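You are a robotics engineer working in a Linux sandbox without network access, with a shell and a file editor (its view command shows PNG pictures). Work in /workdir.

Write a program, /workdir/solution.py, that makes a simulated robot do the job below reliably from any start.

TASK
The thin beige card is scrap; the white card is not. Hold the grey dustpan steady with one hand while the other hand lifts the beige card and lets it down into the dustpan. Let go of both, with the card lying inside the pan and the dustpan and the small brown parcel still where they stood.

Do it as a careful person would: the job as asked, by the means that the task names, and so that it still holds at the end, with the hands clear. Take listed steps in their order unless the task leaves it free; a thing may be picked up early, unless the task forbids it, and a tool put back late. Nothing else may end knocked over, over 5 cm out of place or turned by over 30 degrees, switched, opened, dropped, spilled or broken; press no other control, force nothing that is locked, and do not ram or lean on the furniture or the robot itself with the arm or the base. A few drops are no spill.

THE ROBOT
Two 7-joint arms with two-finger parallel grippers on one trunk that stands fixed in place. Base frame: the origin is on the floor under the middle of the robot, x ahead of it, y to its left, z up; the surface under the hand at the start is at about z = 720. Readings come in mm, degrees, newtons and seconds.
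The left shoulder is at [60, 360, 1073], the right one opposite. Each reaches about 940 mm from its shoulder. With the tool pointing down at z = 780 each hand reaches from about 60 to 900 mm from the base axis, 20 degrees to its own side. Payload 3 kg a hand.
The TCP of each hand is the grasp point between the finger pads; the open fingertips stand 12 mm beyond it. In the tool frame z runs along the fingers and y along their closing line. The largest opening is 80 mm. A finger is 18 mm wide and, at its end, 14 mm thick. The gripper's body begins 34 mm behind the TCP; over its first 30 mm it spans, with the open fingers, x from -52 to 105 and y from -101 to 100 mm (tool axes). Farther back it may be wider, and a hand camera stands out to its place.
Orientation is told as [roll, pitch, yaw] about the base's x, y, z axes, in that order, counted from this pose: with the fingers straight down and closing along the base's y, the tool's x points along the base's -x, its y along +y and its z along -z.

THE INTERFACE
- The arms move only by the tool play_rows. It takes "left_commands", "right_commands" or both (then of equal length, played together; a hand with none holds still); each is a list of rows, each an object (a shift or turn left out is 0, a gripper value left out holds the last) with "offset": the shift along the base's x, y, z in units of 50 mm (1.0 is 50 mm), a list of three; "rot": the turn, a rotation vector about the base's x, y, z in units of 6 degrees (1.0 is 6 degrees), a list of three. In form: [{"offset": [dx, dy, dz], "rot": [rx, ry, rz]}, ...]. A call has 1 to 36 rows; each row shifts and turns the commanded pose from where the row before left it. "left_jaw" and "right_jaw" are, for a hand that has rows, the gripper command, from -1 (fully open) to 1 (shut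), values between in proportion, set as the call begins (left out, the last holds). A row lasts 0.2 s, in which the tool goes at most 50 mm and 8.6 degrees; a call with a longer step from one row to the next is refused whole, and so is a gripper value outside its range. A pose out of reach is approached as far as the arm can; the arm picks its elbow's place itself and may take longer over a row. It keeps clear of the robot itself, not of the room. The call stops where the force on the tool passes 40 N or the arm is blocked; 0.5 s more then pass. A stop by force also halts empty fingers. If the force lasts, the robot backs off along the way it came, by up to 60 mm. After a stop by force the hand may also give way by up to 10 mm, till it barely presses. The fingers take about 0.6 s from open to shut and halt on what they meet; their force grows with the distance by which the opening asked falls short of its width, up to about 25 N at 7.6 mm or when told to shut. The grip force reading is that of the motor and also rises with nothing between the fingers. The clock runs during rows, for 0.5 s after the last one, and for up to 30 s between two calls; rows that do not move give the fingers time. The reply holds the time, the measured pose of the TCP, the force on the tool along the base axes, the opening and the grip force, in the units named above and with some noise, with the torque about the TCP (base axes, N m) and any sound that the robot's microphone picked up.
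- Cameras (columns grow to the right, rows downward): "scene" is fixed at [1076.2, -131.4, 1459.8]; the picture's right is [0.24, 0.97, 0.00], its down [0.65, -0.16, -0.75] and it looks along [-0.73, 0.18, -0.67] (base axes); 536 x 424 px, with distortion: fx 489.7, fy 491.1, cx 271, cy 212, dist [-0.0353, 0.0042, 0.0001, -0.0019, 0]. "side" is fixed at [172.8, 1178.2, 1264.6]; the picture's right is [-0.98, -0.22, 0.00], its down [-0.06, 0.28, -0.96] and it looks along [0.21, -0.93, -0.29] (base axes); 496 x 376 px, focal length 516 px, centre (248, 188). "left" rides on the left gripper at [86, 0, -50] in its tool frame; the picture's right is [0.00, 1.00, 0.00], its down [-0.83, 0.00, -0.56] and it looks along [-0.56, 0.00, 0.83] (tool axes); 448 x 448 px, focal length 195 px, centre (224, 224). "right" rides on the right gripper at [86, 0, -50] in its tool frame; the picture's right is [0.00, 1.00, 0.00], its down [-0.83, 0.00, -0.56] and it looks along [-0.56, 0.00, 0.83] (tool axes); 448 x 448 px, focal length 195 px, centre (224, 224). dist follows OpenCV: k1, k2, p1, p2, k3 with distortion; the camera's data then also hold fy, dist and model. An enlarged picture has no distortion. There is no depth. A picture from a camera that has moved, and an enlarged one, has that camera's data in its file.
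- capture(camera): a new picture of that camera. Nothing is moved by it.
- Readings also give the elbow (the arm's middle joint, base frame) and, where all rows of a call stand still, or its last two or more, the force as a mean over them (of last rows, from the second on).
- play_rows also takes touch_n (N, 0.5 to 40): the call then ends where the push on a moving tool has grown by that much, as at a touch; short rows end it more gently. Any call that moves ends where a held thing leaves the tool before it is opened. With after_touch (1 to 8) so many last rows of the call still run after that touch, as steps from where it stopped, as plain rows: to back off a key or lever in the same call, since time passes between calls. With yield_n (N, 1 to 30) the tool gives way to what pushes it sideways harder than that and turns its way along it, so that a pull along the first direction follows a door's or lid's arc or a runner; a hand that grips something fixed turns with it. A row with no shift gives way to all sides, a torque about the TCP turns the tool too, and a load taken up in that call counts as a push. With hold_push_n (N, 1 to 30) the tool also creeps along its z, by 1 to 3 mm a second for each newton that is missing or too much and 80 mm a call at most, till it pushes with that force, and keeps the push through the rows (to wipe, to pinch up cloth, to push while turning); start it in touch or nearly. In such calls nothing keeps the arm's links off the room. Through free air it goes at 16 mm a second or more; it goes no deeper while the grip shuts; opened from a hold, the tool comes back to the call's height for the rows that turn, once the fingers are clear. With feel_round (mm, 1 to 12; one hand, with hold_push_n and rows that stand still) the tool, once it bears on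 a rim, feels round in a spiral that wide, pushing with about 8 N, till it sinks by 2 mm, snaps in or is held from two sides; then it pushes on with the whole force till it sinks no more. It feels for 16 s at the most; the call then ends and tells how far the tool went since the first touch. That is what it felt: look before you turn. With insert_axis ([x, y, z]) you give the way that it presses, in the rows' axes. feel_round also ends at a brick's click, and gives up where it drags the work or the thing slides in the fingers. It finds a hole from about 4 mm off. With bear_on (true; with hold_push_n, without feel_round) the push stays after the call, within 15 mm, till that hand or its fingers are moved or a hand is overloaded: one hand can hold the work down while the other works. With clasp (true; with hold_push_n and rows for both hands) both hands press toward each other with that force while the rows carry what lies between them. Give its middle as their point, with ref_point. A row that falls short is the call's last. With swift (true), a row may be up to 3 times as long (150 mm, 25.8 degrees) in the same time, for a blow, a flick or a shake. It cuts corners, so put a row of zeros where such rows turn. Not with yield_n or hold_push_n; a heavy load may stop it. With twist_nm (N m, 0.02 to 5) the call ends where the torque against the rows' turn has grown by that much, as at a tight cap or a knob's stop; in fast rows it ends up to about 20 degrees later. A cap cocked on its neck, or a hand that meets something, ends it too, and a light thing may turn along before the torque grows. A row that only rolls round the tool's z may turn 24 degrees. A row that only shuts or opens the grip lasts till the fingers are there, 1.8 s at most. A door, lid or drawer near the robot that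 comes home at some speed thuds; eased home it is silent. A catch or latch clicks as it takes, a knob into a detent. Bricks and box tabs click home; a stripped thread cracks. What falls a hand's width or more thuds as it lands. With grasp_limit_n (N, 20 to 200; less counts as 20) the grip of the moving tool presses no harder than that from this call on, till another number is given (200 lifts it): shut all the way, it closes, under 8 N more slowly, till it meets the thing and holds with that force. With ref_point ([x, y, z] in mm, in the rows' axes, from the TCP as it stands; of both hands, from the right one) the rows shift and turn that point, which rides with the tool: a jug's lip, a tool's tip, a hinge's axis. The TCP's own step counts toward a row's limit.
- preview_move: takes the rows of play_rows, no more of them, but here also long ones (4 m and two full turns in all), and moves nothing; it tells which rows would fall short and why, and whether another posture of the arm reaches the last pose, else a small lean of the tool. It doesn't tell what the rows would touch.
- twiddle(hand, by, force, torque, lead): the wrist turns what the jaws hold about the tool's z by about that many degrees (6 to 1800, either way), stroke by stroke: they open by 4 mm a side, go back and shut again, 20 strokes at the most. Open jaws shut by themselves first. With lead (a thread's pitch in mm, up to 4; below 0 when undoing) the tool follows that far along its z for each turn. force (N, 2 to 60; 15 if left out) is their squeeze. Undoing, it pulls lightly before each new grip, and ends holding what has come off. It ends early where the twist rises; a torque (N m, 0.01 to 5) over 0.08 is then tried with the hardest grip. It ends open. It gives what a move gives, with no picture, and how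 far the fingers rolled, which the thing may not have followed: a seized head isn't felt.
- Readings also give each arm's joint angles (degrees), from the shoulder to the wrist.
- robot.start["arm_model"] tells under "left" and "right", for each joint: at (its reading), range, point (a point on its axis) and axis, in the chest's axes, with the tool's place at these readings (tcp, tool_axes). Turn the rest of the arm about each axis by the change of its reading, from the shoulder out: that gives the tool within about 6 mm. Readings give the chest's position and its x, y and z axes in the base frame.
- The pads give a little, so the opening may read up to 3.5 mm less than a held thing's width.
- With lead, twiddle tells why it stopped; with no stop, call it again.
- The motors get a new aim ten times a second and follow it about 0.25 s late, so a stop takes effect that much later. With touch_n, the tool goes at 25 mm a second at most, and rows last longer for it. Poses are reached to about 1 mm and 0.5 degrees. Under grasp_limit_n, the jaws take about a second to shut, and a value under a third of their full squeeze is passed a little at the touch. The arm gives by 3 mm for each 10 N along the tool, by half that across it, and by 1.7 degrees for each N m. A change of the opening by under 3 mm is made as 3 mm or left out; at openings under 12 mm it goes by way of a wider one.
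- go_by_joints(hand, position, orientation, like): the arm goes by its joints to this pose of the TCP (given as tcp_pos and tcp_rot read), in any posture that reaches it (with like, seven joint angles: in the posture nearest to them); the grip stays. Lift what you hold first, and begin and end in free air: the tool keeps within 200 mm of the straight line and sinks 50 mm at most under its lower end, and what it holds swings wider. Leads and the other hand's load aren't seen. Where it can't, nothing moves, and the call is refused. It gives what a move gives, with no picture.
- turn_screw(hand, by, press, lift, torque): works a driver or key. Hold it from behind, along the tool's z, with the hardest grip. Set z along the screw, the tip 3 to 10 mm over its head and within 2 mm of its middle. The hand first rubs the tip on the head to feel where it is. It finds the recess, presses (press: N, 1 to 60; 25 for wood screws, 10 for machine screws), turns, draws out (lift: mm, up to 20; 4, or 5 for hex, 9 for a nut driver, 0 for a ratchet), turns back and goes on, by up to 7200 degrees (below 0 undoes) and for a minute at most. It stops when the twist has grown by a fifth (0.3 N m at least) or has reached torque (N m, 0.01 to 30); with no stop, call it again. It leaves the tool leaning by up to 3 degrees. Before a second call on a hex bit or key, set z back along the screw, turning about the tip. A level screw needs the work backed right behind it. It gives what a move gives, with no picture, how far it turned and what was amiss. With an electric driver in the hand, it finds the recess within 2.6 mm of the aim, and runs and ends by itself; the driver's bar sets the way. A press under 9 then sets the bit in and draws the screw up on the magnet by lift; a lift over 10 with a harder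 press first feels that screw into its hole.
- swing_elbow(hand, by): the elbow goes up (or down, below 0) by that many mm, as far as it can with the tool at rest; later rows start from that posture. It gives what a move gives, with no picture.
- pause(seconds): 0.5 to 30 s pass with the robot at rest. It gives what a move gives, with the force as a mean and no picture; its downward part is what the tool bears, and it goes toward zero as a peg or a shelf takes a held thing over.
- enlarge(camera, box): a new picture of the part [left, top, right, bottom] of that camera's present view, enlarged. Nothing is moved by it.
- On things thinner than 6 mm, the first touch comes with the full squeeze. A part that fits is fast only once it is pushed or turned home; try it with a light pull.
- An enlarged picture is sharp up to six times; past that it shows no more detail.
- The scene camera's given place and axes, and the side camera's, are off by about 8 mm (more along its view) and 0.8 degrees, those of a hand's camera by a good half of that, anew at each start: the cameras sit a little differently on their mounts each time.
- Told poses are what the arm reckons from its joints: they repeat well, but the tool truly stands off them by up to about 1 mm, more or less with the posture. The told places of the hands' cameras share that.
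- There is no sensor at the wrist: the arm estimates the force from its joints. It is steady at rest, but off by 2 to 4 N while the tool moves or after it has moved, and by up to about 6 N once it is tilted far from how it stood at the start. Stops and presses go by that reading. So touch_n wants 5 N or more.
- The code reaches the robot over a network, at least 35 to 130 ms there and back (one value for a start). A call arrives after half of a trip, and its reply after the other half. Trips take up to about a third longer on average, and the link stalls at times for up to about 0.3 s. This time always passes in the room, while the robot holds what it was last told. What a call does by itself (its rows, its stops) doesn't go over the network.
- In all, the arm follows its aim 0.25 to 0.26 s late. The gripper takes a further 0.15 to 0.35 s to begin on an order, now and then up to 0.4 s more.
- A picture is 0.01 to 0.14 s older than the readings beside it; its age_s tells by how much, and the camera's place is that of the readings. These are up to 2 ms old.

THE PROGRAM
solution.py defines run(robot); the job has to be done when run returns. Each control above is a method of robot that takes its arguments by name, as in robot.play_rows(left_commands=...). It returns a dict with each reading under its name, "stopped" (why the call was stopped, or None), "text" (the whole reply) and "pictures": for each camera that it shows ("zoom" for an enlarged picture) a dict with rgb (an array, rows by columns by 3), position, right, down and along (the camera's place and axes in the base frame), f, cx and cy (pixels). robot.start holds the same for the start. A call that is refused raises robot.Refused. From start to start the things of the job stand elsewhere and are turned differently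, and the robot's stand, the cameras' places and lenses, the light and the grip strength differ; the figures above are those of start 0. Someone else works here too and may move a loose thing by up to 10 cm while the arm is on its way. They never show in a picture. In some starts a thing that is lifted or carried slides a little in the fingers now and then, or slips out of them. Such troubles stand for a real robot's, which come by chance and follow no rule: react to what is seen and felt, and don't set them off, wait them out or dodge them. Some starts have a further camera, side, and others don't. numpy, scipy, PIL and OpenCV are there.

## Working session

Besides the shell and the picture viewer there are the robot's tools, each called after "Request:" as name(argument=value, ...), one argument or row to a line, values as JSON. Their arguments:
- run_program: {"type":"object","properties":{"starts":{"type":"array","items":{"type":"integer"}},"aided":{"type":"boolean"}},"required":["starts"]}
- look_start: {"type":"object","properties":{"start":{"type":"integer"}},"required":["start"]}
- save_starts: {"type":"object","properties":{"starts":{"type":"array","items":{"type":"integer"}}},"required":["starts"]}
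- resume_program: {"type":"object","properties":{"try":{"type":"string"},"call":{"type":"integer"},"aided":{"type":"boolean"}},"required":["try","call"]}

Start 0 reads:
t: 0.0
left_tcp_pos: [628.2, 261.4, 1021.2]
left_tcp_rot: [0.0, 0.1, 0.1]
left_force: [0.0, 0.0, 0.0]
left_moment: [0.0, 0.0, 0.0]
left_width: 80.0
left_grip_force: 0.0
left_joint angles: [5.4, 7.8, 4.6, 116.3, -0.7, 56.0, 10.4]
left_elbow: [183.0, 341.9, 1375.0]
right_tcp_pos: [557.0, -272.2, 1020.8]
right_tcp_rot: [0.0, 0.0, 0.0]
right_force: [0.0, 0.0, 0.0]
right_moment: [0.0, 0.0, 0.0]
right_width: 80.0
right_grip_force: 0.1
right_joint angles: [5.5, -3.9, 4.5, 131.0, 0.4, 52.9, 9.7]
right_elbow: [120.2, -348.0, 1394.0]
chest position: [-0.0, -0.0, 1072.9]
chest axes: [[1.0, -0.0002, 0.0], [0.0002, 1.0, 0.0], [0.0, 0.0, 1.0]]
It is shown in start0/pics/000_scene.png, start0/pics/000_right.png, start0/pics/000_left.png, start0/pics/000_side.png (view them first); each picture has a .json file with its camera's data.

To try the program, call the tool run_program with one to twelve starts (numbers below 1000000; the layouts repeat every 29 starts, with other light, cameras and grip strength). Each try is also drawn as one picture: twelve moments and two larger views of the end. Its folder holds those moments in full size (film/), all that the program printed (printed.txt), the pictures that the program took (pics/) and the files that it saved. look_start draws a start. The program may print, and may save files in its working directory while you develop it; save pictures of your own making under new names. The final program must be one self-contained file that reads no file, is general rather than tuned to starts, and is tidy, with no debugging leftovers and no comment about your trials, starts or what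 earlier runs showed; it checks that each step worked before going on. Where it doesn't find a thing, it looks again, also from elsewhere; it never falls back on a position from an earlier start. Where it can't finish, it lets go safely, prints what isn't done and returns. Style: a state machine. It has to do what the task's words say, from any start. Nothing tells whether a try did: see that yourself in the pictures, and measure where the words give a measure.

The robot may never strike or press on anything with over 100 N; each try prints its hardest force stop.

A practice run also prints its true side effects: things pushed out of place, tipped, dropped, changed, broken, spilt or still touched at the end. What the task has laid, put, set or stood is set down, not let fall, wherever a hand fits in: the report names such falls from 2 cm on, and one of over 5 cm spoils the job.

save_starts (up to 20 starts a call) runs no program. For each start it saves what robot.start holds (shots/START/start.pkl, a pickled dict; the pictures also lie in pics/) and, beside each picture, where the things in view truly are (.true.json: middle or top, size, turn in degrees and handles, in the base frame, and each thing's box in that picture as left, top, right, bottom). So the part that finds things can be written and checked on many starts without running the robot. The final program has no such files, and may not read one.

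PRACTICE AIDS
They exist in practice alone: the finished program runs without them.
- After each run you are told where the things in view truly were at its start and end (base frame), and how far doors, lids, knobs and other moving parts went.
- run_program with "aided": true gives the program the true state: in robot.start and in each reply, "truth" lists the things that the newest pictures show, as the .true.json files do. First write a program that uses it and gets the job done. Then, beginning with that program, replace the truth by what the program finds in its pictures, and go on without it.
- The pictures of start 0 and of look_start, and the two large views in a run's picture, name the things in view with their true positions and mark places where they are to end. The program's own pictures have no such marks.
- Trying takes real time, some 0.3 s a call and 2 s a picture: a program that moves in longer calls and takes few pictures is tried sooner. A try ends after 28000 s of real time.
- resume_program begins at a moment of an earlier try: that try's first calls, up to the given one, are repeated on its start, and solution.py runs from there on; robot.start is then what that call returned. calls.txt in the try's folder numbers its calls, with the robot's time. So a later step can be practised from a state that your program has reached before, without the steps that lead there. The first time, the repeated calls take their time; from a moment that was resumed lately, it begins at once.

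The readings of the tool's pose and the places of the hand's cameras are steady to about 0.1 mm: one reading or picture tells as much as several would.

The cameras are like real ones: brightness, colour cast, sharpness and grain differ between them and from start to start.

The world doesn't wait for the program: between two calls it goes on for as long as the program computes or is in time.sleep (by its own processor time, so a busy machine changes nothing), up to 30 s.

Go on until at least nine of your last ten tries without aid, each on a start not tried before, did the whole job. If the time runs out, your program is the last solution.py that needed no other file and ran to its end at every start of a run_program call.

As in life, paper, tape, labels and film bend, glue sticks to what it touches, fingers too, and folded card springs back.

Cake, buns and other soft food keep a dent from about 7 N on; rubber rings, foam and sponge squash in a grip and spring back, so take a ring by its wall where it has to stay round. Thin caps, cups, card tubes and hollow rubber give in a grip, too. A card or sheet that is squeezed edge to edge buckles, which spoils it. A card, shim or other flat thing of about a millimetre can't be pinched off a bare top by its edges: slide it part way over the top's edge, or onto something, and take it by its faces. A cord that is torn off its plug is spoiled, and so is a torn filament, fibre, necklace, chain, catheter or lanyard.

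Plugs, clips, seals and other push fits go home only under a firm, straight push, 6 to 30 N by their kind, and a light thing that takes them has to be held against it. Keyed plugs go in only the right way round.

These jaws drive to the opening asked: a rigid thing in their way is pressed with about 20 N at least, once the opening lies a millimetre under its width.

```bash
cd /workdir; ls -laR . | head -60; cat start0/pics/*.json
```

```text
.:
total 16
drwxr-xr-x  4 agent agent 4096 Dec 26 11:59 .
drwxr-xr-x 22 root  root  4096 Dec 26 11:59 ..
drwxr-xr-x  2 agent agent 4096 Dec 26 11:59 pics
drwxr-xr-x  3 agent agent 4096 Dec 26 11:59 start0

./pics:
total 8
drwxr-xr-x 2 agent agent 4096 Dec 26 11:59 .
drwxr-xr-x 4 agent agent 4096 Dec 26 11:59 ..

./start0:
total 12
drwxr-xr-x 3 agent agent 4096 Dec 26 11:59 .
drwxr-xr-x 4 agent agent 4096 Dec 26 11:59 ..
drwxr-xr-x 2 agent agent 4096 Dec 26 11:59 pics

./start0/pics:
total 1216
drwxr-xr-x 2 agent agent   4096 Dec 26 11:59 .
drwxr-xr-x 3 agent agent   4096 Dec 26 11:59 ..
-rw-r--r-- 1 agent agent    190 Jan  1  1970 000_left.json
-rw-r--r-- 1 agent agent 281733 Jan  1  1970 000_left.png
-rw-r--r-- 1 agent agent    191 Jan  1  1970 000_right.json
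-rw-r--r-- 1 agent agent 272427 Jan  1  1970 000_right.png
-rw-r--r-- 1 agent agent    274 Jan  1  1970 000_scene.json
-rw-r--r-- 1 agent agent 325445 Jan  1  1970 000_scene.png
-rw-r--r-- 1 agent agent    197 Jan  1  1970 000_side.json
-rw-r--r-- 1 agent agent 335076 Jan  1  1970 000_side.png
{"position": [541.9, 261.2, 1071.0], "right": [0.001, 1.0, -0.0], "down": [0.8269, -0.0008, 0.5623], "along": [0.5623, -0.0006, -0.8269], "f": 194.7, "cx": 224.0, "cy": 224.0, "age_s": 0.02}{"position": [469.5, -272.7, 1071.1], "right": [0.0018, 1.0, 0.0], "down": [0.8268, -0.0015, 0.5625], "along": [0.5625, -0.001, -0.8268], "f": 194.7, "cx": 224.0, "cy": 224.0, "age_s": 0.031}{"position": [1076.2, -131.4, 1459.8], "right": [0.2357, 0.9718, 0.0], "down": [0.6462, -0.1567, -0.7469], "along": [-0.7258, 0.176, -0.665], "f": 489.7, "cx": 271.0, "cy": 212.0, "fy": 491.1, "dist": [-0.0353, 0.0042, 0.0001, -0.0019, 0], "model": "radial", "age_s": 0.099}{"position": [172.8, 1178.2, 1264.6], "right": [-0.9761, -0.2174, 0.0], "down": [-0.0631, 0.2833, -0.9569], "along": [0.208, -0.9341, -0.2903], "f": 516.5, "cx": 248.0, "cy": 188.0, "age_s": 0.073}
```

View /workdir/start0/pics/000_scene.png

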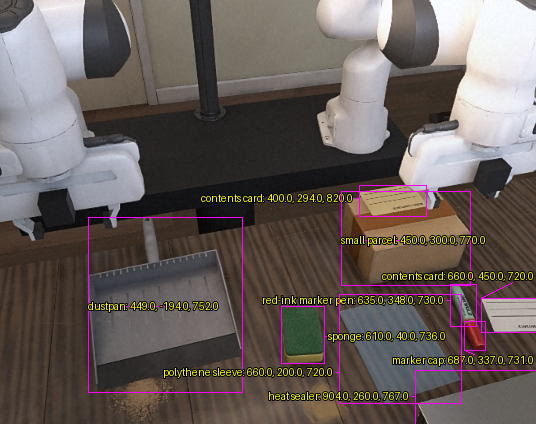

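View /workdir/start0/pics/000_right.png

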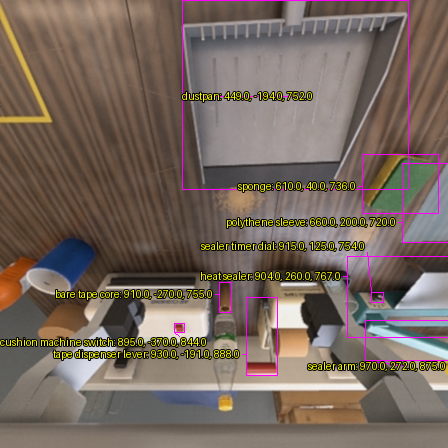

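View /workdir/start0/pics/000_left.png

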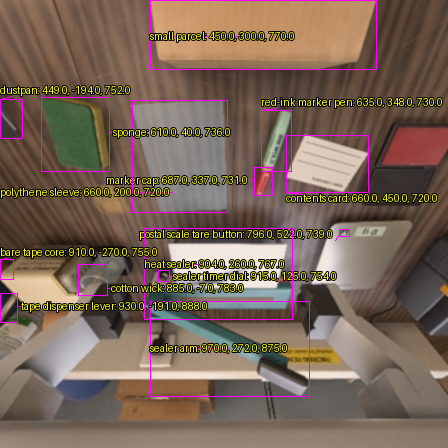

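View /workdir/start0/pics/000_side.png

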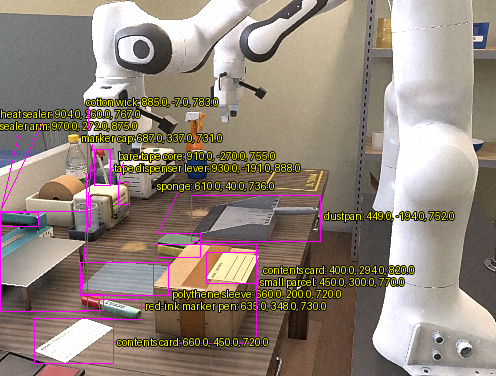

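Request:
save_starts(
  starts=[0,1,2,3,4,5,6,7,8,9,10,11,12,13,14,15,16,17,18,19],
)

```text
shots/0: start.pkl, pics/000_scene.true.json, pics/000_right.true.json, pics/000_left.true.json, pics/000_side.true.json
shots/1: start.pkl, pics/000_scene.true.json, pics/000_right.true.json, pics/000_left.true.json, pics/000_side.true.json
shots/2: start.pkl, pics/000_scene.true.json, pics/000_right.true.json, pics/000_left.true.json, pics/000_side.true.json
shots/3: start.pkl, pics/000_scene.true.json, pics/000_right.true.json, pics/000_left.true.json, pics/000_side.true.json
shots/4: start.pkl, pics/000_scene.true.json, pics/000_right.true.json, pics/000_left.true.json, pics/000_side.true.json
shots/5: start.pkl, pics/000_scene.true.json, pics/000_right.true.json, pics/000_left.true.json, pics/000_side.true.json
shots/6: start.pkl, pics/000_scene.true.json, pics/000_right.true.json, pics/000_left.true.json, pics/000_side.true.json
shots/7: start.pkl, pics/000_scene.true.json, pics/000_right.true.json, pics/000_left.true.json, pics/000_side.true.json
shots/8: start.pkl, pics/000_scene.true.json, pics/000_right.true.json, pics/000_left.true.json, pics/000_side.true.json
shots/9: start.pkl, pics/000_scene.true.json, pics/000_right.true.json, pics/000_left.true.json, pics/000_side.true.json
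shots/10: start.pkl, pics/000_scene.true.json, pics/000_right.true.json, pics/000_left.true.json, pics/000_side.true.json
shots/11: start.pkl, pics/000_scene.true.json, pics/000_right.true.json, pics/000_left.true.json, pics/000_side.true.json
shots/12: start.pkl, pics/000_scene.true.json, pics/000_right.true.json, pics/000_left.true.json, pics/000_side.true.json
shots/13: start.pkl, pics/000_scene.true.json, pics/000_right.true.json, pics/000_left.true.json, pics/000_side.true.json
shots/14: start.pkl, pics/000_scene.true.json, pics/000_right.true.json, pics/000_left.true.json, pics/000_side.true.json
shots/15: start.pkl, pics/000_scene.true.json, pics/000_right.true.json, pics/000_left.true.json, pics/000_side.true.json
shots/16: start.pkl, pics/000_scene.true.json, pics/000_right.true.json, pics/000_left.true.json, pics/000_side.true.json
shots/17: start.pkl, pics/000_scene.true.json, pics/000_right.true.json, pics/000_left.true.json, pics/000_side.true.json
shots/18: start.pkl, pics/000_scene.true.json, pics/000_right.true.json, pics/000_left.true.json, pics/000_side.true.json
shots/19: start.pkl, pics/000_scene.true.json, pics/000_right.true.json, pics/000_left.true.json, pics/000_side.true.json
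```

```bash
cd /workdir; ls -R shots/0 shots/1; cat shots/0/pics/000_scene.true.json; echo; python3 -c "
import pickle,pprint
d=pickle.load(open('shots/0/start.pkl','rb'))
for k,v in d.items():
    if k=='pictures':
        for c,p in v.items(): print(c,{kk:(vv if kk!='rgb' else vv.shape) for kk,vv in p.items()})
    else: print(k,':',v)
"; nproc; free -g; python3 -V; pip list 2>/dev/null
```

```text
shots/0:
pics
start.pkl

shots/0/pics:
000_left.json
000_left.png
000_left.true.json
000_right.json
000_right.png
000_right.true.json
000_scene.json
000_scene.png
000_scene.true.json
000_side.json
000_side.png
000_side.true.json

shots/1:
pics
start.pkl

shots/1/pics:
000_left.json
000_left.png
000_left.true.json
000_right.json
000_right.png
000_right.true.json
000_scene.json
000_scene.png
000_scene.true.json
000_side.json
000_side.png
000_side.true.json
{"time_s": 0.0, "things": [{"name": "dustpan", "centre": [449.0, -194.0, 752.0], "size": [343.0, 245.0, 64.0], "yaw": 2.0, "tilt": 0, "foot_top_z": [720.0, 784.0], "handles": [[331.0, -198.0, 769.0]], "box": [88, 217, 242, 392]}, {"name": "contents card", "centre": [400.0, 294.0, 820.0], "size": [120.0, 75.0, 1.0], "yaw": -90.0, "tilt": 0, "foot_top_z": [820.0, 821.0], "box": [359, 185, 426, 216]}, {"name": "red-ink marker pen", "centre": [635.0, 348.0, 730.0], "size": [20.0, 20.0, 123.0], "yaw": 168.0, "tilt": 90, "foot_top_z": [720.0, 740.0], "box": [450, 284, 476, 326]}, {"name": "marker cap", "centre": [687.0, 337.0, 731.0], "size": [21.0, 21.0, 48.0], "yaw": 168.0, "tilt": 90, "foot_top_z": [720.0, 741.0], "box": [464, 321, 485, 350]}, {"name": "polythene sleeve", "centre": [660.0, 200.0, 720.0], "corners": [[759.0, 135.0, 720.0], [751.0, 275.0, 720.0], [562.0, 265.0, 720.0], [569.0, 125.0, 720.0]], "top_z": 720.0, "own_corners":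 [[562.0, 265.0, 720.0], [569.0, 125.0, 720.0], [759.0, 135.0, 720.0], [751.0, 275.0, 720.0]], "lies_open": 1.0, "box": [339, 294, 461, 403]}, {"name": "small parcel", "centre": [450.0, 300.0, 770.0], "size": [200.0, 150.0, 100.0], "yaw": -90.0, "tilt": 0, "foot_top_z": [720.0, 820.0], "box": [341, 191, 470, 285]}, {"name": "contents card", "centre": [660.0, 450.0, 720.0], "size": [120.0, 75.0, 1.0], "yaw": -104.0, "tilt": 0, "foot_top_z": [720.0, 721.0], "box": [481, 298, 543, 332]}, {"name": "sponge", "centre": [610.0, 40.0, 736.0], "corners": [[659.0, 62.0, 723.0], [571.0, 77.0, 723.0], [561.0, 18.0, 737.0], [649.0, 3.0, 749.0]], "top_z": 752.0, "box": [281, 306, 324, 363]}, {"name": "sealer arm", "centre": [970.0, 272.0, 875.0], "handles": [[970.0, 371.0, 938.0]], "moves": "turns", "axis": [-1.0, 0.0, 0.0], "pivot": [970.0, 110.0, 799.0], "now": -24.0, "shut_open": [-24.0, 0.0]}, {"name": "cushion machine switch", "centre": [895.0, -370.0, 844.0], "moves": "turns", "axis": [0.0, -1.0, 0.0], "pivot": [895.0, -370.0, 842.0], "now": -10.0, "shut_open": [-10.0, 10.0]}, {"name": "tape dispenser lever", "centre": [930.0, -191.0, 888.0], "handles": [[935.0, -200.0, 905.0]], "moves": "turns", "axis": [0.0, -1.0, 0.0], "pivot": [900.0, -172.0, 780.0], "now": -0.0, "shut_open": [0.0, 65.0]}, {"name": "sealer timer dial", "centre": [915.0, 125.0, 754.0], "handles": [[912.0, 125.0, 754.0]], "moves": "turns", "axis": [1.0, 0.0, 0.0], "pivot": [927.0, 125.0, 754.0], "now": 0.0, "shut_open": [0.0, 120.0]}, {"name": "postal scale tare button", "centre": [796.0, 522.0, 739.0], "handles": [[796.0, 522.0, 741.0]], "moves": "slides", "axis": [0.0, 0.0, -1.0], "now": -0.0, "shut_open": [0.0, 2.0]}, {"name": "heat sealer", "centre": [904.0, 260.0, 767.0], "size": [340.0, 218.0, 95.0], "yaw":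 -90.0, "tilt": 0, "foot_top_z": [720.0, 815.0], "box": [415, 370, 543, 428]}, {"name": "cotton wick", "centre": [885.0, -7.0, 783.0], "corners": [[885.0, -21.0, 826.0], [885.0, -4.0, 793.0], [885.0, -4.0, 793.0], [885.0, -21.0, 826.0]], "top_z": 826.0}, {"name": "bare tape core", "centre": [910.0, -270.0, 755.0], "size": [29.0, 29.0, 70.0], "yaw": -90.0, "tilt": 0, "foot_top_z": [720.0, 790.0]}]}
stopped : None
text : t: 0.0
left_tcp_pos: [628.2, 261.4, 1021.2]
left_tcp_rot: [0.0, 0.1, 0.1]
left_force: [0.0, 0.0, 0.0]
left_moment: [0.0, 0.0, 0.0]
left_width: 80.0
left_grip_force: 0.0
left_joint angles: [5.4, 7.8, 4.6, 116.3, -0.7, 56.0, 10.4]
left_elbow: [183.0, 341.9, 1375.0]
right_tcp_pos: [557.0, -272.2, 1020.8]
right_tcp_rot: [0.0, 0.0, 0.0]
right_force: [0.0, 0.0, 0.0]
right_moment: [0.0, 0.0, 0.0]
right_width: 80.0
right_grip_force: 0.1
right_joint angles: [5.5, -3.9, 4.5, 131.0, 0.4, 52.9, 9.7]
right_elbow: [120.2, -348.0, 1394.0]
chest position: [-0.0, -0.0, 1072.9]
chest axes: [[1.0, -0.0002, 0.0], [0.0002, 1.0, 0.0], [0.0, 0.0, 1.0]]
t : 0.0
left_tcp_pos : [628.2, 261.4, 1021.2]
left_tcp_rot : [0.0, 0.1, 0.1]
left_force : [0.0, 0.0, 0.0]
left_moment : [0.0, 0.0, 0.0]
left_width : 80.0
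left_grip_force : 0.0
left_joint angles : [5.4, 7.8, 4.6, 116.3, -0.7, 56.0, 10.4]
left_elbow : [183.0, 341.9, 1375.0]
right_tcp_pos : [557.0, -272.2, 1020.8]
right_tcp_rot : [0.0, 0.0, 0.0]
right_force : [0.0, 0.0, 0.0]
right_moment : [0.0, 0.0, 0.0]
right_width : 80.0
right_grip_force : 0.1
right_joint angles : [5.5, -3.9, 4.5, 131.0, 0.4, 52.9, 9.7]
right_elbow : [120.2, -348.0, 1394.0]
chest position : [-0.0, -0.0, 1072.9]
chest axes : [[1.0, -0.0002, 0.0], [0.0002, 1.0, 0.0], [0.0, 0.0, 1.0]]
scene {'position': array([1076.2, -131.4, 1459.8]), 'right': array([0.2357, 0.9718, 0.    ]), 'down': array([ 0.6462, -0.1567, -0.7469]), 'along': array([-0.7258,  0.176 , -0.665 ]), 'f': 489.7, 'cx': 271.0, 'cy': 212.0, 'fy': 491.1, 'dist': array([-0.0353,  0.0042,  0.0001, -0.0019,  0.    ]), 'model': 'radial', 'age_s': 0.099, 'rgb': (424, 536, 3)}
right {'position': array([ 469.5, -272.7, 1071.1]), 'right': array([0.0018, 1.    , 0.    ]), 'down': array([ 0.8268, -0.0015,  0.5625]), 'along': array([ 0.5625, -0.001 , -0.8268]), 'f': 194.7, 'cx': 224.0, 'cy': 224.0, 'age_s': 0.031, 'rgb': (448, 448, 3)}
left {'position': array([ 541.9,  261.2, 1071. ]), 'right': array([ 0.001,  1.   , -0.   ]), 'down': array([ 8.269e-01, -8.000e-04,  5.623e-01]), 'along': array([ 5.623e-01, -6.000e-04, -8.269e-01]), 'f': 194.7, 'cx': 224.0, 'cy': 224.0, 'age_s': 0.02, 'rgb': (448, 448, 3)}
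side {'position': array([ 172.8, 1178.2, 1264.6]), 'right': array([-0.9761, -0.2174,  0.    ]), 'down': array([-0.0631,  0.2833, -0.9569]), 'along': array([ 0.208 , -0.9341, -0.2903]), 'f': 516.5, 'cx': 248.0, 'cy': 188.0, 'age_s': 0.073, 'rgb': (376, 496, 3)}
arm_model : {'left': {'at': [5.4, 7.81, 4.56, 116.27, -0.74, 56.02, 10.4], 'range': [[-164.0, 164.0], [-99.0, 99.0], [-164.0, 164.0], [6.0, 174.0], [-164.0, 164.0], [-33.0, 179.0], [-209.0, 119.0]], 'point': [[60.0, 360.0, 0.0], [60.0, 360.0, 0.0], [102.7, 356.0, 313.1], [183.2, 341.8, 301.9], [541.9, 277.4, 155.3], [541.9, 277.4, 155.3], [628.3, 261.6, 48.2]], 'axis': [[0.0, 0.0, -1.0], [0.0942, 0.9956, 0.0], [-0.1352, 0.0128, -0.9907], [0.1723, 0.985, -0.0108], [-0.8151, 0.1487, 0.5599], [0.1794, 0.9838, -0.0001], [0.0012, -0.0001, 1.0]], 'slides': [False, False, False, False, False, False, False], 'tcp': [628.2, 261.7, -51.8], 'tool_axes': [[-1.0, -0.0011, 0.0012], [-0.0011, 1.0, 0.0001], [-0.0012, 0.0001, -1.0]]}, 'right': {'at': [5.52, -3.87, 4.48, 131.0, 0.38, 52.88, 9.74], 'range': [[-164.0, 164.0], [-99.0, 99.0], [-164.0, 164.0], [6.0, 174.0], [-164.0, 164.0], [-33.0, 179.0], [-209.0, 119.0]], 'point': [[60.0, -360.0, 0.0], [60.0, -360.0, 0.0], [38.8, -362.0, 315.3], [119.8, -347.7, 320.8], [470.5, -286.9, 154.7], [470.5, -286.9, 154.7], [557.2, -272.0, 47.7]], 'axis': [[0.0, 0.0, 1.0], [-0.0961, 0.9954, 0.0], [-0.0672, -0.0065, 0.9977], [-0.1734, 0.9848, -0.0053], [0.7856, 0.1351, -0.6038], [-0.1695, 0.9855, 0.0], [-0.0004, 0.0, -1.0]], 'slides': [False, False, False, False, False, False, False], 'tcp': [557.2, -272.0, -52.3], 'tool_axes': [[-1.0, -0.0003, 0.0004], [-0.0003, 1.0, 0.0], [-0.0004, 0.0, -1.0]]}}
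2
               total        used        free      shared  buff/cache   available
Mem:               3           0           3           0           0           3
Swap:              0           0           0
Python 3.13.15
```

```bash
cd /workdir; cat > summ.py <<'E'
import json,glob,pickle,sys
for s in sorted(int(p.split('/')[1]) for p in glob.glob('shots/*')):
    T={}
    for f in glob.glob(f'shots/{s}/pics/*.true.json'):
        for t in json.load(open(f))['things']:
            T[(t['name'],tuple(t['centre']))]=t
    d=pickle.load(open(f'shots/{s}/start.pkl','rb'))
    print('==',s,list(d['pictures']),d['left_tcp_pos'],d['right_tcp_pos'],d['chest position'],d['pictures']['scene']['position'])
    for (n,c),t in sorted(T.items()):
        if n in('dustpan','contents card','small parcel'): print('   ',n,c,t.get('size'),t.get('yaw'),t.get('handles',''))
    print('    others:',[(n,c[:2]) for (n,c) in T if n not in('dustpan','contents card','small parcel') and c[0]<780])
E
python3 summ.py
```

```text
== 0 ['scene', 'right', 'left', 'side'] [628.2, 261.4, 1021.2] [557.0, -272.2, 1020.8] [-0.0, -0.0, 1072.9] [1076.2 -131.4 1459.8]
    contents card (400.0, 294.0, 820.0) [120.0, 75.0, 1.0] -90.0 
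    contents card (660.0, 450.0, 720.0) [120.0, 75.0, 1.0] -104.0 
    dustpan (449.0, -194.0, 752.0) [343.0, 245.0, 64.0] 2.0 [[331.0, -198.0, 769.0]]
    small parcel (450.0, 300.0, 770.0) [200.0, 150.0, 100.0] -90.0 
    others: [('red-ink marker pen', (635.0, 348.0)), ('marker cap', (687.0, 337.0)), ('polythene sleeve', (660.0, 200.0)), ('sponge', (610.0, 40.0))]
== 1 ['scene', 'right', 'left', 'side'] [573.2, 150.5, 1036.6] [457.0, -308.3, 1006.5] [0.1, -0.0, 1073.1] [1079.1  227.1 1396.2]
    contents card (400.0, 244.0, 820.0) [120.0, 75.0, 1.0] -90.0 
    contents card (660.0, 400.0, 720.0) [120.0, 75.0, 1.0] -104.0 
    dustpan (431.0, -284.0, 752.0) [343.0, 245.0, 64.0] 79.0 [[407.0, -400.0, 769.0]]
    small parcel (450.0, 250.0, 770.0) [200.0, 150.0, 100.0] -90.0 
    others: [('polythene sleeve', (660.0, 150.0)), ('sponge', (610.0, -10.0)), ('red-ink marker pen', (635.0, 298.0)), ('marker cap', (687.0, 287.0))]
== 2 ['scene', 'right', 'left', 'side'] [481.5, 60.2, 1021.9] [490.9, -468.5, 996.4] [-0.1, 0.2, 1072.9] [1001.3  352.5 1419.7]
    contents card (450.0, 194.0, 820.0) [120.0, 75.0, 1.0] -90.0 
    dustpan (458.0, -358.0, 752.0) [343.0, 245.0, 64.0] 100.0 [[478.0, -475.0, 769.0]]
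    small parcel (500.0, 200.0, 770.0) [200.0, 150.0, 100.0] -90.0 
    others: [('sponge', (660.0, -60.0)), ('polythene sleeve', (710.0, 100.0)), ('red-ink marker pen', (685.0, 248.0)), ('marker cap', (737.0, 237.0))]
== 3 ['scene', 'right', 'left', 'side'] [409.1, 39.1, 1089.0] [519.2, -426.0, 1083.5] [-0.1, -0.1, 1072.9] [1217.8 -170.7 1391.8]
    contents card (450.0, 194.0, 820.0) [120.0, 75.0, 1.0] -90.0 
    dustpan (468.0, -354.0, 752.0) [343.0, 245.0, 64.0] 106.0 [[500.0, -468.0, 769.0]]
    small parcel (500.0, 200.0, 770.0) [200.0, 150.0, 100.0] -90.0 
    others: [('sponge', (660.0, -60.0))]
== 4 ['scene', 'right', 'left', 'side'] [407.0, 54.4, 1104.1] [508.8, -401.3, 1032.6] [0.0, -0.0, 1072.9] [1292.7  223.2 1766.3]
    contents card (400.0, 294.0, 820.0) [120.0, 75.0, 1.0] -90.0 
    dustpan (409.0, -331.0, 752.0) [343.0, 245.0, 64.0] 82.0 [[393.0, -449.0, 769.0]]
    small parcel (450.0, 300.0, 770.0) [200.0, 150.0, 100.0] -90.0 
    others: [('sponge', (610.0, 40.0))]
== 5 ['scene', 'right', 'left', 'side'] [537.7, 33.6, 1095.9] [434.3, -355.4, 1092.0] [-0.2, -0.2, 1073.0] [ 131.2 -872.2 1435.4]
    contents card (350.0, 194.0, 820.0) [120.0, 75.0, 1.0] -90.0 
    dustpan (384.0, -327.0, 752.0) [343.0, 245.0, 64.0] 73.0 [[349.0, -441.0, 769.0]]
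    small parcel (400.0, 200.0, 770.0) [200.0, 150.0, 100.0] -90.0 
    others: [('sponge', (560.0, -60.0)), ('polythene sleeve', (610.0, 100.0)), ('red-ink marker pen', (585.0, 248.0)), ('marker cap', (637.0, 237.0))]
== 6 ['scene', 'right', 'left', 'side'] [679.0, 154.4, 1081.7] [475.5, -291.8, 1041.3] [-0.1, 0.2, 1073.0] [ 473.8  730.2 1376. ]
    contents card (450.0, 244.0, 820.0) [120.0, 75.0, 1.0] -90.0 
    contents card (710.0, 400.0, 720.0) [120.0, 75.0, 1.0] -104.0 
    dustpan (501.0, -227.0, 752.0) [343.0, 245.0, 64.0] -12.0 [[385.0, -202.0, 769.0]]
    small parcel (500.0, 250.0, 770.0) [200.0, 150.0, 100.0] -90.0 
    others: [('polythene sleeve', (710.0, 150.0)), ('marker cap', (737.0, 287.0)), ('red-ink marker pen', (685.0, 298.0)), ('sponge', (660.0, -10.0))]
== 7 ['scene', 'right', 'left', 'side'] [409.8, 31.1, 1086.8] [439.1, -378.6, 1070.6] [-0.1, 0.0, 1072.7] [ 972.3  393.5 1379.5]
    contents card (400.0, 194.0, 820.0) [120.0, 75.0, 1.0] -90.0 
    dustpan (441.0, -291.0, 752.0) [343.0, 245.0, 64.0] -4.0 [[323.0, -283.0, 769.0]]
    small parcel (450.0, 200.0, 770.0) [200.0, 150.0, 100.0] -90.0 
    others: [('sponge', (610.0, -60.0)), ('polythene sleeve', (660.0, 100.0))]
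== 8 ['scene', 'right', 'left', 'side'] [517.6, 173.5, 1099.6] [506.4, -243.7, 1102.0] [0.1, 0.1, 1072.9] [1027.2  396.1 1424.3]
    contents card (400.0, 294.0, 820.0) [120.0, 75.0, 1.0] -90.0 
    dustpan (458.0, -187.0, 752.0) [343.0, 245.0, 64.0] 7.0 [[340.0, -202.0, 769.0]]
    small parcel (450.0, 300.0, 770.0) [200.0, 150.0, 100.0] -90.0 
    others: [('sponge', (610.0, 40.0)), ('polythene sleeve', (660.0, 200.0)), ('red-ink marker pen', (635.0, 348.0)), ('marker cap', (687.0, 337.0))]
== 9 ['scene', 'right', 'left', 'side'] [481.9, 54.2, 1023.2] [487.6, -414.0, 1069.4] [0.1, -0.0, 1073.1] [1146.1  164.9 1415.6]
    contents card (350.0, 294.0, 820.0) [120.0, 75.0, 1.0] -90.0 
    dustpan (380.0, -388.0, 752.0) [343.0, 245.0, 64.0] 111.0 [[422.0, -499.0, 769.0]]
    small parcel (400.0, 300.0, 770.0) [200.0, 150.0, 100.0] -90.0 
    others: [('sponge', (560.0, 40.0)), ('polythene sleeve', (610.0, 200.0)), ('red-ink marker pen', (585.0, 348.0)), ('marker cap', (637.0, 337.0)), ('mug', (740.0, -630.0))]
== 10 ['scene', 'right', 'left', 'side'] [477.9, 79.2, 1005.4] [457.7, -337.5, 1024.1] [-0.0, 0.1, 1072.9] [ 925.2  403.3 1527. ]
    contents card (400.0, 294.0, 820.0) [120.0, 75.0, 1.0] -90.0 
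    dustpan (467.0, -266.0, 752.0) [343.0, 245.0, 64.0] -85.0 [[456.0, -148.0, 769.0]]
    small parcel (450.0, 300.0, 770.0) [200.0, 150.0, 100.0] -90.0 
    others: [('sponge', (610.0, 40.0)), ('polythene sleeve', (660.0, 200.0)), ('red-ink marker pen', (635.0, 348.0)), ('marker cap', (687.0, 337.0))]
== 11 ['scene', 'right', 'left', 'side'] [676.9, 148.4, 1080.4] [586.0, -349.7, 1061.0] [0.2, -0.1, 1073.1] [ 910.1 -146.1 1631.6]
    contents card (400.0, 194.0, 820.0) [120.0, 75.0, 1.0] -90.0 
    contents card (660.0, 350.0, 720.0) [120.0, 75.0, 1.0] -104.0 
    dustpan (460.0, -252.0, 752.0) [343.0, 245.0, 64.0] 5.0 [[342.0, -262.0, 769.0]]
    small parcel (450.0, 200.0, 770.0) [200.0, 150.0, 100.0] -90.0 
    others: [('marker cap', (687.0, 237.0)), ('polythene sleeve', (660.0, 100.0)), ('red-ink marker pen', (635.0, 248.0)), ('sponge', (610.0, -60.0))]
== 12 ['scene', 'right', 'left', 'side'] [668.6, 160.8, 1055.5] [461.8, -273.3, 1036.9] [-0.1, 0.0, 1073.0] [1120.2 -736.2 1727. ]
    contents card (450.0, 244.0, 820.0) [120.0, 75.0, 1.0] -90.0 
    contents card (710.0, 400.0, 720.0) [120.0, 75.0, 1.0] -104.0 
    dustpan (496.0, -272.0, 752.0) [343.0, 245.0, 64.0] 86.0 [[487.0, -390.0, 769.0]]
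    small parcel (500.0, 250.0, 770.0) [200.0, 150.0, 100.0] -90.0 
    others: [('polythene sleeve', (710.0, 150.0)), ('red-ink marker pen', (685.0, 298.0)), ('marker cap', (737.0, 287.0)), ('sponge', (660.0, -10.0))]
== 13 ['scene', 'right', 'left', 'side'] [639.7, 156.8, 1039.7] [517.5, -417.2, 1061.5] [0.0, 0.1, 1072.9] [1083.4 -474.6 1375. ]
    contents card (400.0, 244.0, 820.0) [120.0, 75.0, 1.0] -90.0 
    contents card (660.0, 400.0, 720.0) [120.0, 75.0, 1.0] -104.0 
    dustpan (449.0, -281.0, 752.0) [343.0, 245.0, 64.0] 102.0 [[473.0, -397.0, 769.0]]
    small parcel (450.0, 250.0, 770.0) [200.0, 150.0, 100.0] -90.0 
    others: [('polythene sleeve', (660.0, 150.0)), ('marker cap', (687.0, 287.0)), ('red-ink marker pen', (635.0, 298.0)), ('sponge', (610.0, -10.0))]
== 14 ['scene', 'right', 'left', 'side'] [581.0, 185.5, 1082.3] [519.3, -313.3, 1041.3] [0.1, 0.1, 1072.9] [ 383.   689.8 1428.2]
    contents card (450.0, 244.0, 820.0) [120.0, 75.0, 1.0] -90.0 
    contents card (710.0, 400.0, 720.0) [120.0, 75.0, 1.0] -104.0 
    dustpan (498.0, -228.0, 752.0) [343.0, 245.0, 64.0] -10.0 [[381.0, -208.0, 769.0]]
    small parcel (500.0, 250.0, 770.0) [200.0, 150.0, 100.0] -90.0 
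    others: [('red-ink marker pen', (685.0, 298.0)), ('polythene sleeve', (710.0, 150.0)), ('marker cap', (737.0, 287.0)), ('sponge', (660.0, -10.0))]
== 15 ['scene', 'right', 'left', 'side'] [494.2, 155.7, 1021.9] [449.2, -306.5, 1091.1] [0.2, -0.1, 1073.0] [ 900.2  395.2 1505.1]
    contents card (400.0, 244.0, 820.0) [120.0, 75.0, 1.0] -90.0 
    contents card (660.0, 400.0, 720.0) [120.0, 75.0, 1.0] -104.0 
    dustpan (436.0, -229.0, 752.0) [343.0, 245.0, 64.0] -10.0 [[319.0, -209.0, 769.0]]
    small parcel (450.0, 250.0, 770.0) [200.0, 150.0, 100.0] -90.0 
    others: [('polythene sleeve', (660.0, 150.0)), ('sponge', (610.0, -10.0)), ('red-ink marker pen', (635.0, 298.0)), ('marker cap', (687.0, 287.0))]
== 16 ['scene', 'right', 'left', 'side'] [663.5, 157.5, 1064.8] [549.1, -429.9, 1077.8] [-0.0, 0.1, 1072.9] [1081.1 -371.6 1390.6]
    contents card (450.0, 194.0, 820.0) [120.0, 75.0, 1.0] -90.0 
    contents card (710.0, 350.0, 720.0) [120.0, 75.0, 1.0] -104.0 
    dustpan (485.0, -246.0, 752.0) [343.0, 245.0, 64.0] -2.0 [[367.0, -242.0, 769.0]]
    small parcel (500.0, 200.0, 770.0) [200.0, 150.0, 100.0] -90.0 
    others: [('red-ink marker pen', (685.0, 248.0)), ('marker cap', (737.0, 237.0)), ('polythene sleeve', (710.0, 100.0)), ('sponge', (660.0, -60.0))]
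== 17 ['scene', 'right', 'left', 'side'] [625.9, 160.3, 1090.5] [496.9, -267.3, 1070.9] [-0.1, 0.1, 1073.2] [1061.5  478.1 1874.2]
    contents card (450.0, 244.0, 820.0) [120.0, 75.0, 1.0] -90.0 
    contents card (710.0, 400.0, 720.0) [120.0, 75.0, 1.0] -104.0 
    dustpan (519.0, -254.0, 752.0) [343.0, 245.0, 64.0] 1.0 [[400.0, -257.0, 769.0]]
    small parcel (500.0, 250.0, 770.0) [200.0, 150.0, 100.0] -90.0 
    others: [('polythene sleeve', (710.0, 150.0)), ('red-ink marker pen', (685.0, 298.0)), ('sponge', (660.0, -10.0)), ('marker cap', (737.0, 287.0))]
== 18 ['scene', 'right', 'left', 'side'] [570.2, 206.1, 995.1] [634.3, -231.4, 1104.0] [0.1, -0.1, 1073.1] [ 247.1  612.4 1390.1]
    contents card (450.0, 194.0, 820.0) [120.0, 75.0, 1.0] -90.0 
    contents card (710.0, 350.0, 720.0) [120.0, 75.0, 1.0] -104.0 
    dustpan (453.0, -165.0, 752.0) [343.0, 245.0, 64.0] 83.0 [[439.0, -282.0, 769.0]]
    small parcel (500.0, 200.0, 770.0) [200.0, 150.0, 100.0] -90.0 
    others: [('red-ink marker pen', (685.0, 248.0)), ('marker cap', (737.0, 237.0)), ('polythene sleeve', (710.0, 100.0)), ('sponge', (660.0, -60.0)), ('ink pad', (675.0, 490.0)), ('second bench drawer', (566.0, 230.0)), ('ink pad lid', (747.0, 490.0))]
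== 19 ['scene', 'right', 'left', 'side'] [408.1, 44.3, 1081.3] [444.4, -327.0, 1101.9] [0.0, 0.2, 1073.1] [1137.   -84.6 1471.6]
    contents card (400.0, 244.0, 820.0) [120.0, 75.0, 1.0] -90.0 
    dustpan (459.0, -363.0, 752.0) [343.0, 245.0, 64.0] 88.0 [[454.0, -481.0, 769.0]]
    small parcel (450.0, 250.0, 770.0) [200.0, 150.0, 100.0] -90.0 
    others: [('sponge', (610.0, -10.0))]
```

```bash
cd /workdir; mkdir -p viz; cat > mont.py <<'E'
import pickle,sys,numpy as np,cv2
cam=sys.argv[1]; out=sys.argv[2]; ss=[int(a) for a in sys.argv[3:]]
ims=[]
for s in ss:
    d=pickle.load(open(f'shots/{s}/start.pkl','rb'))
    if cam not in d['pictures']: continue
    im=d['pictures'][cam]['rgb'][:,:,::-1].copy()
    c=np.zeros((480,640,3),np.uint8); h,w=im.shape[:2]; k=min(640/w,480/h); im=cv2.resize(im,None,fx=k,fy=k); c[:im.shape[0],:im.shape[1]]=im
    cv2.putText(c,f'{s} {w}x{h}',(5,20),0,0.7,(0,255,255),2); ims.append(c)
while len(ims)%3: ims.append(np.zeros_like(ims[0]))
cv2.imwrite(out,np.vstack([np.hstack(ims[i:i+3]) for i in range(0,len(ims),3)]))
E
python3 mont.py scene viz/m1.png 0 1 2 3 4 5 6 7 8; python3 mont.py scene viz/m2.png 9 10 11 12 13 14 15 16 17
```

```text
(no output)
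```

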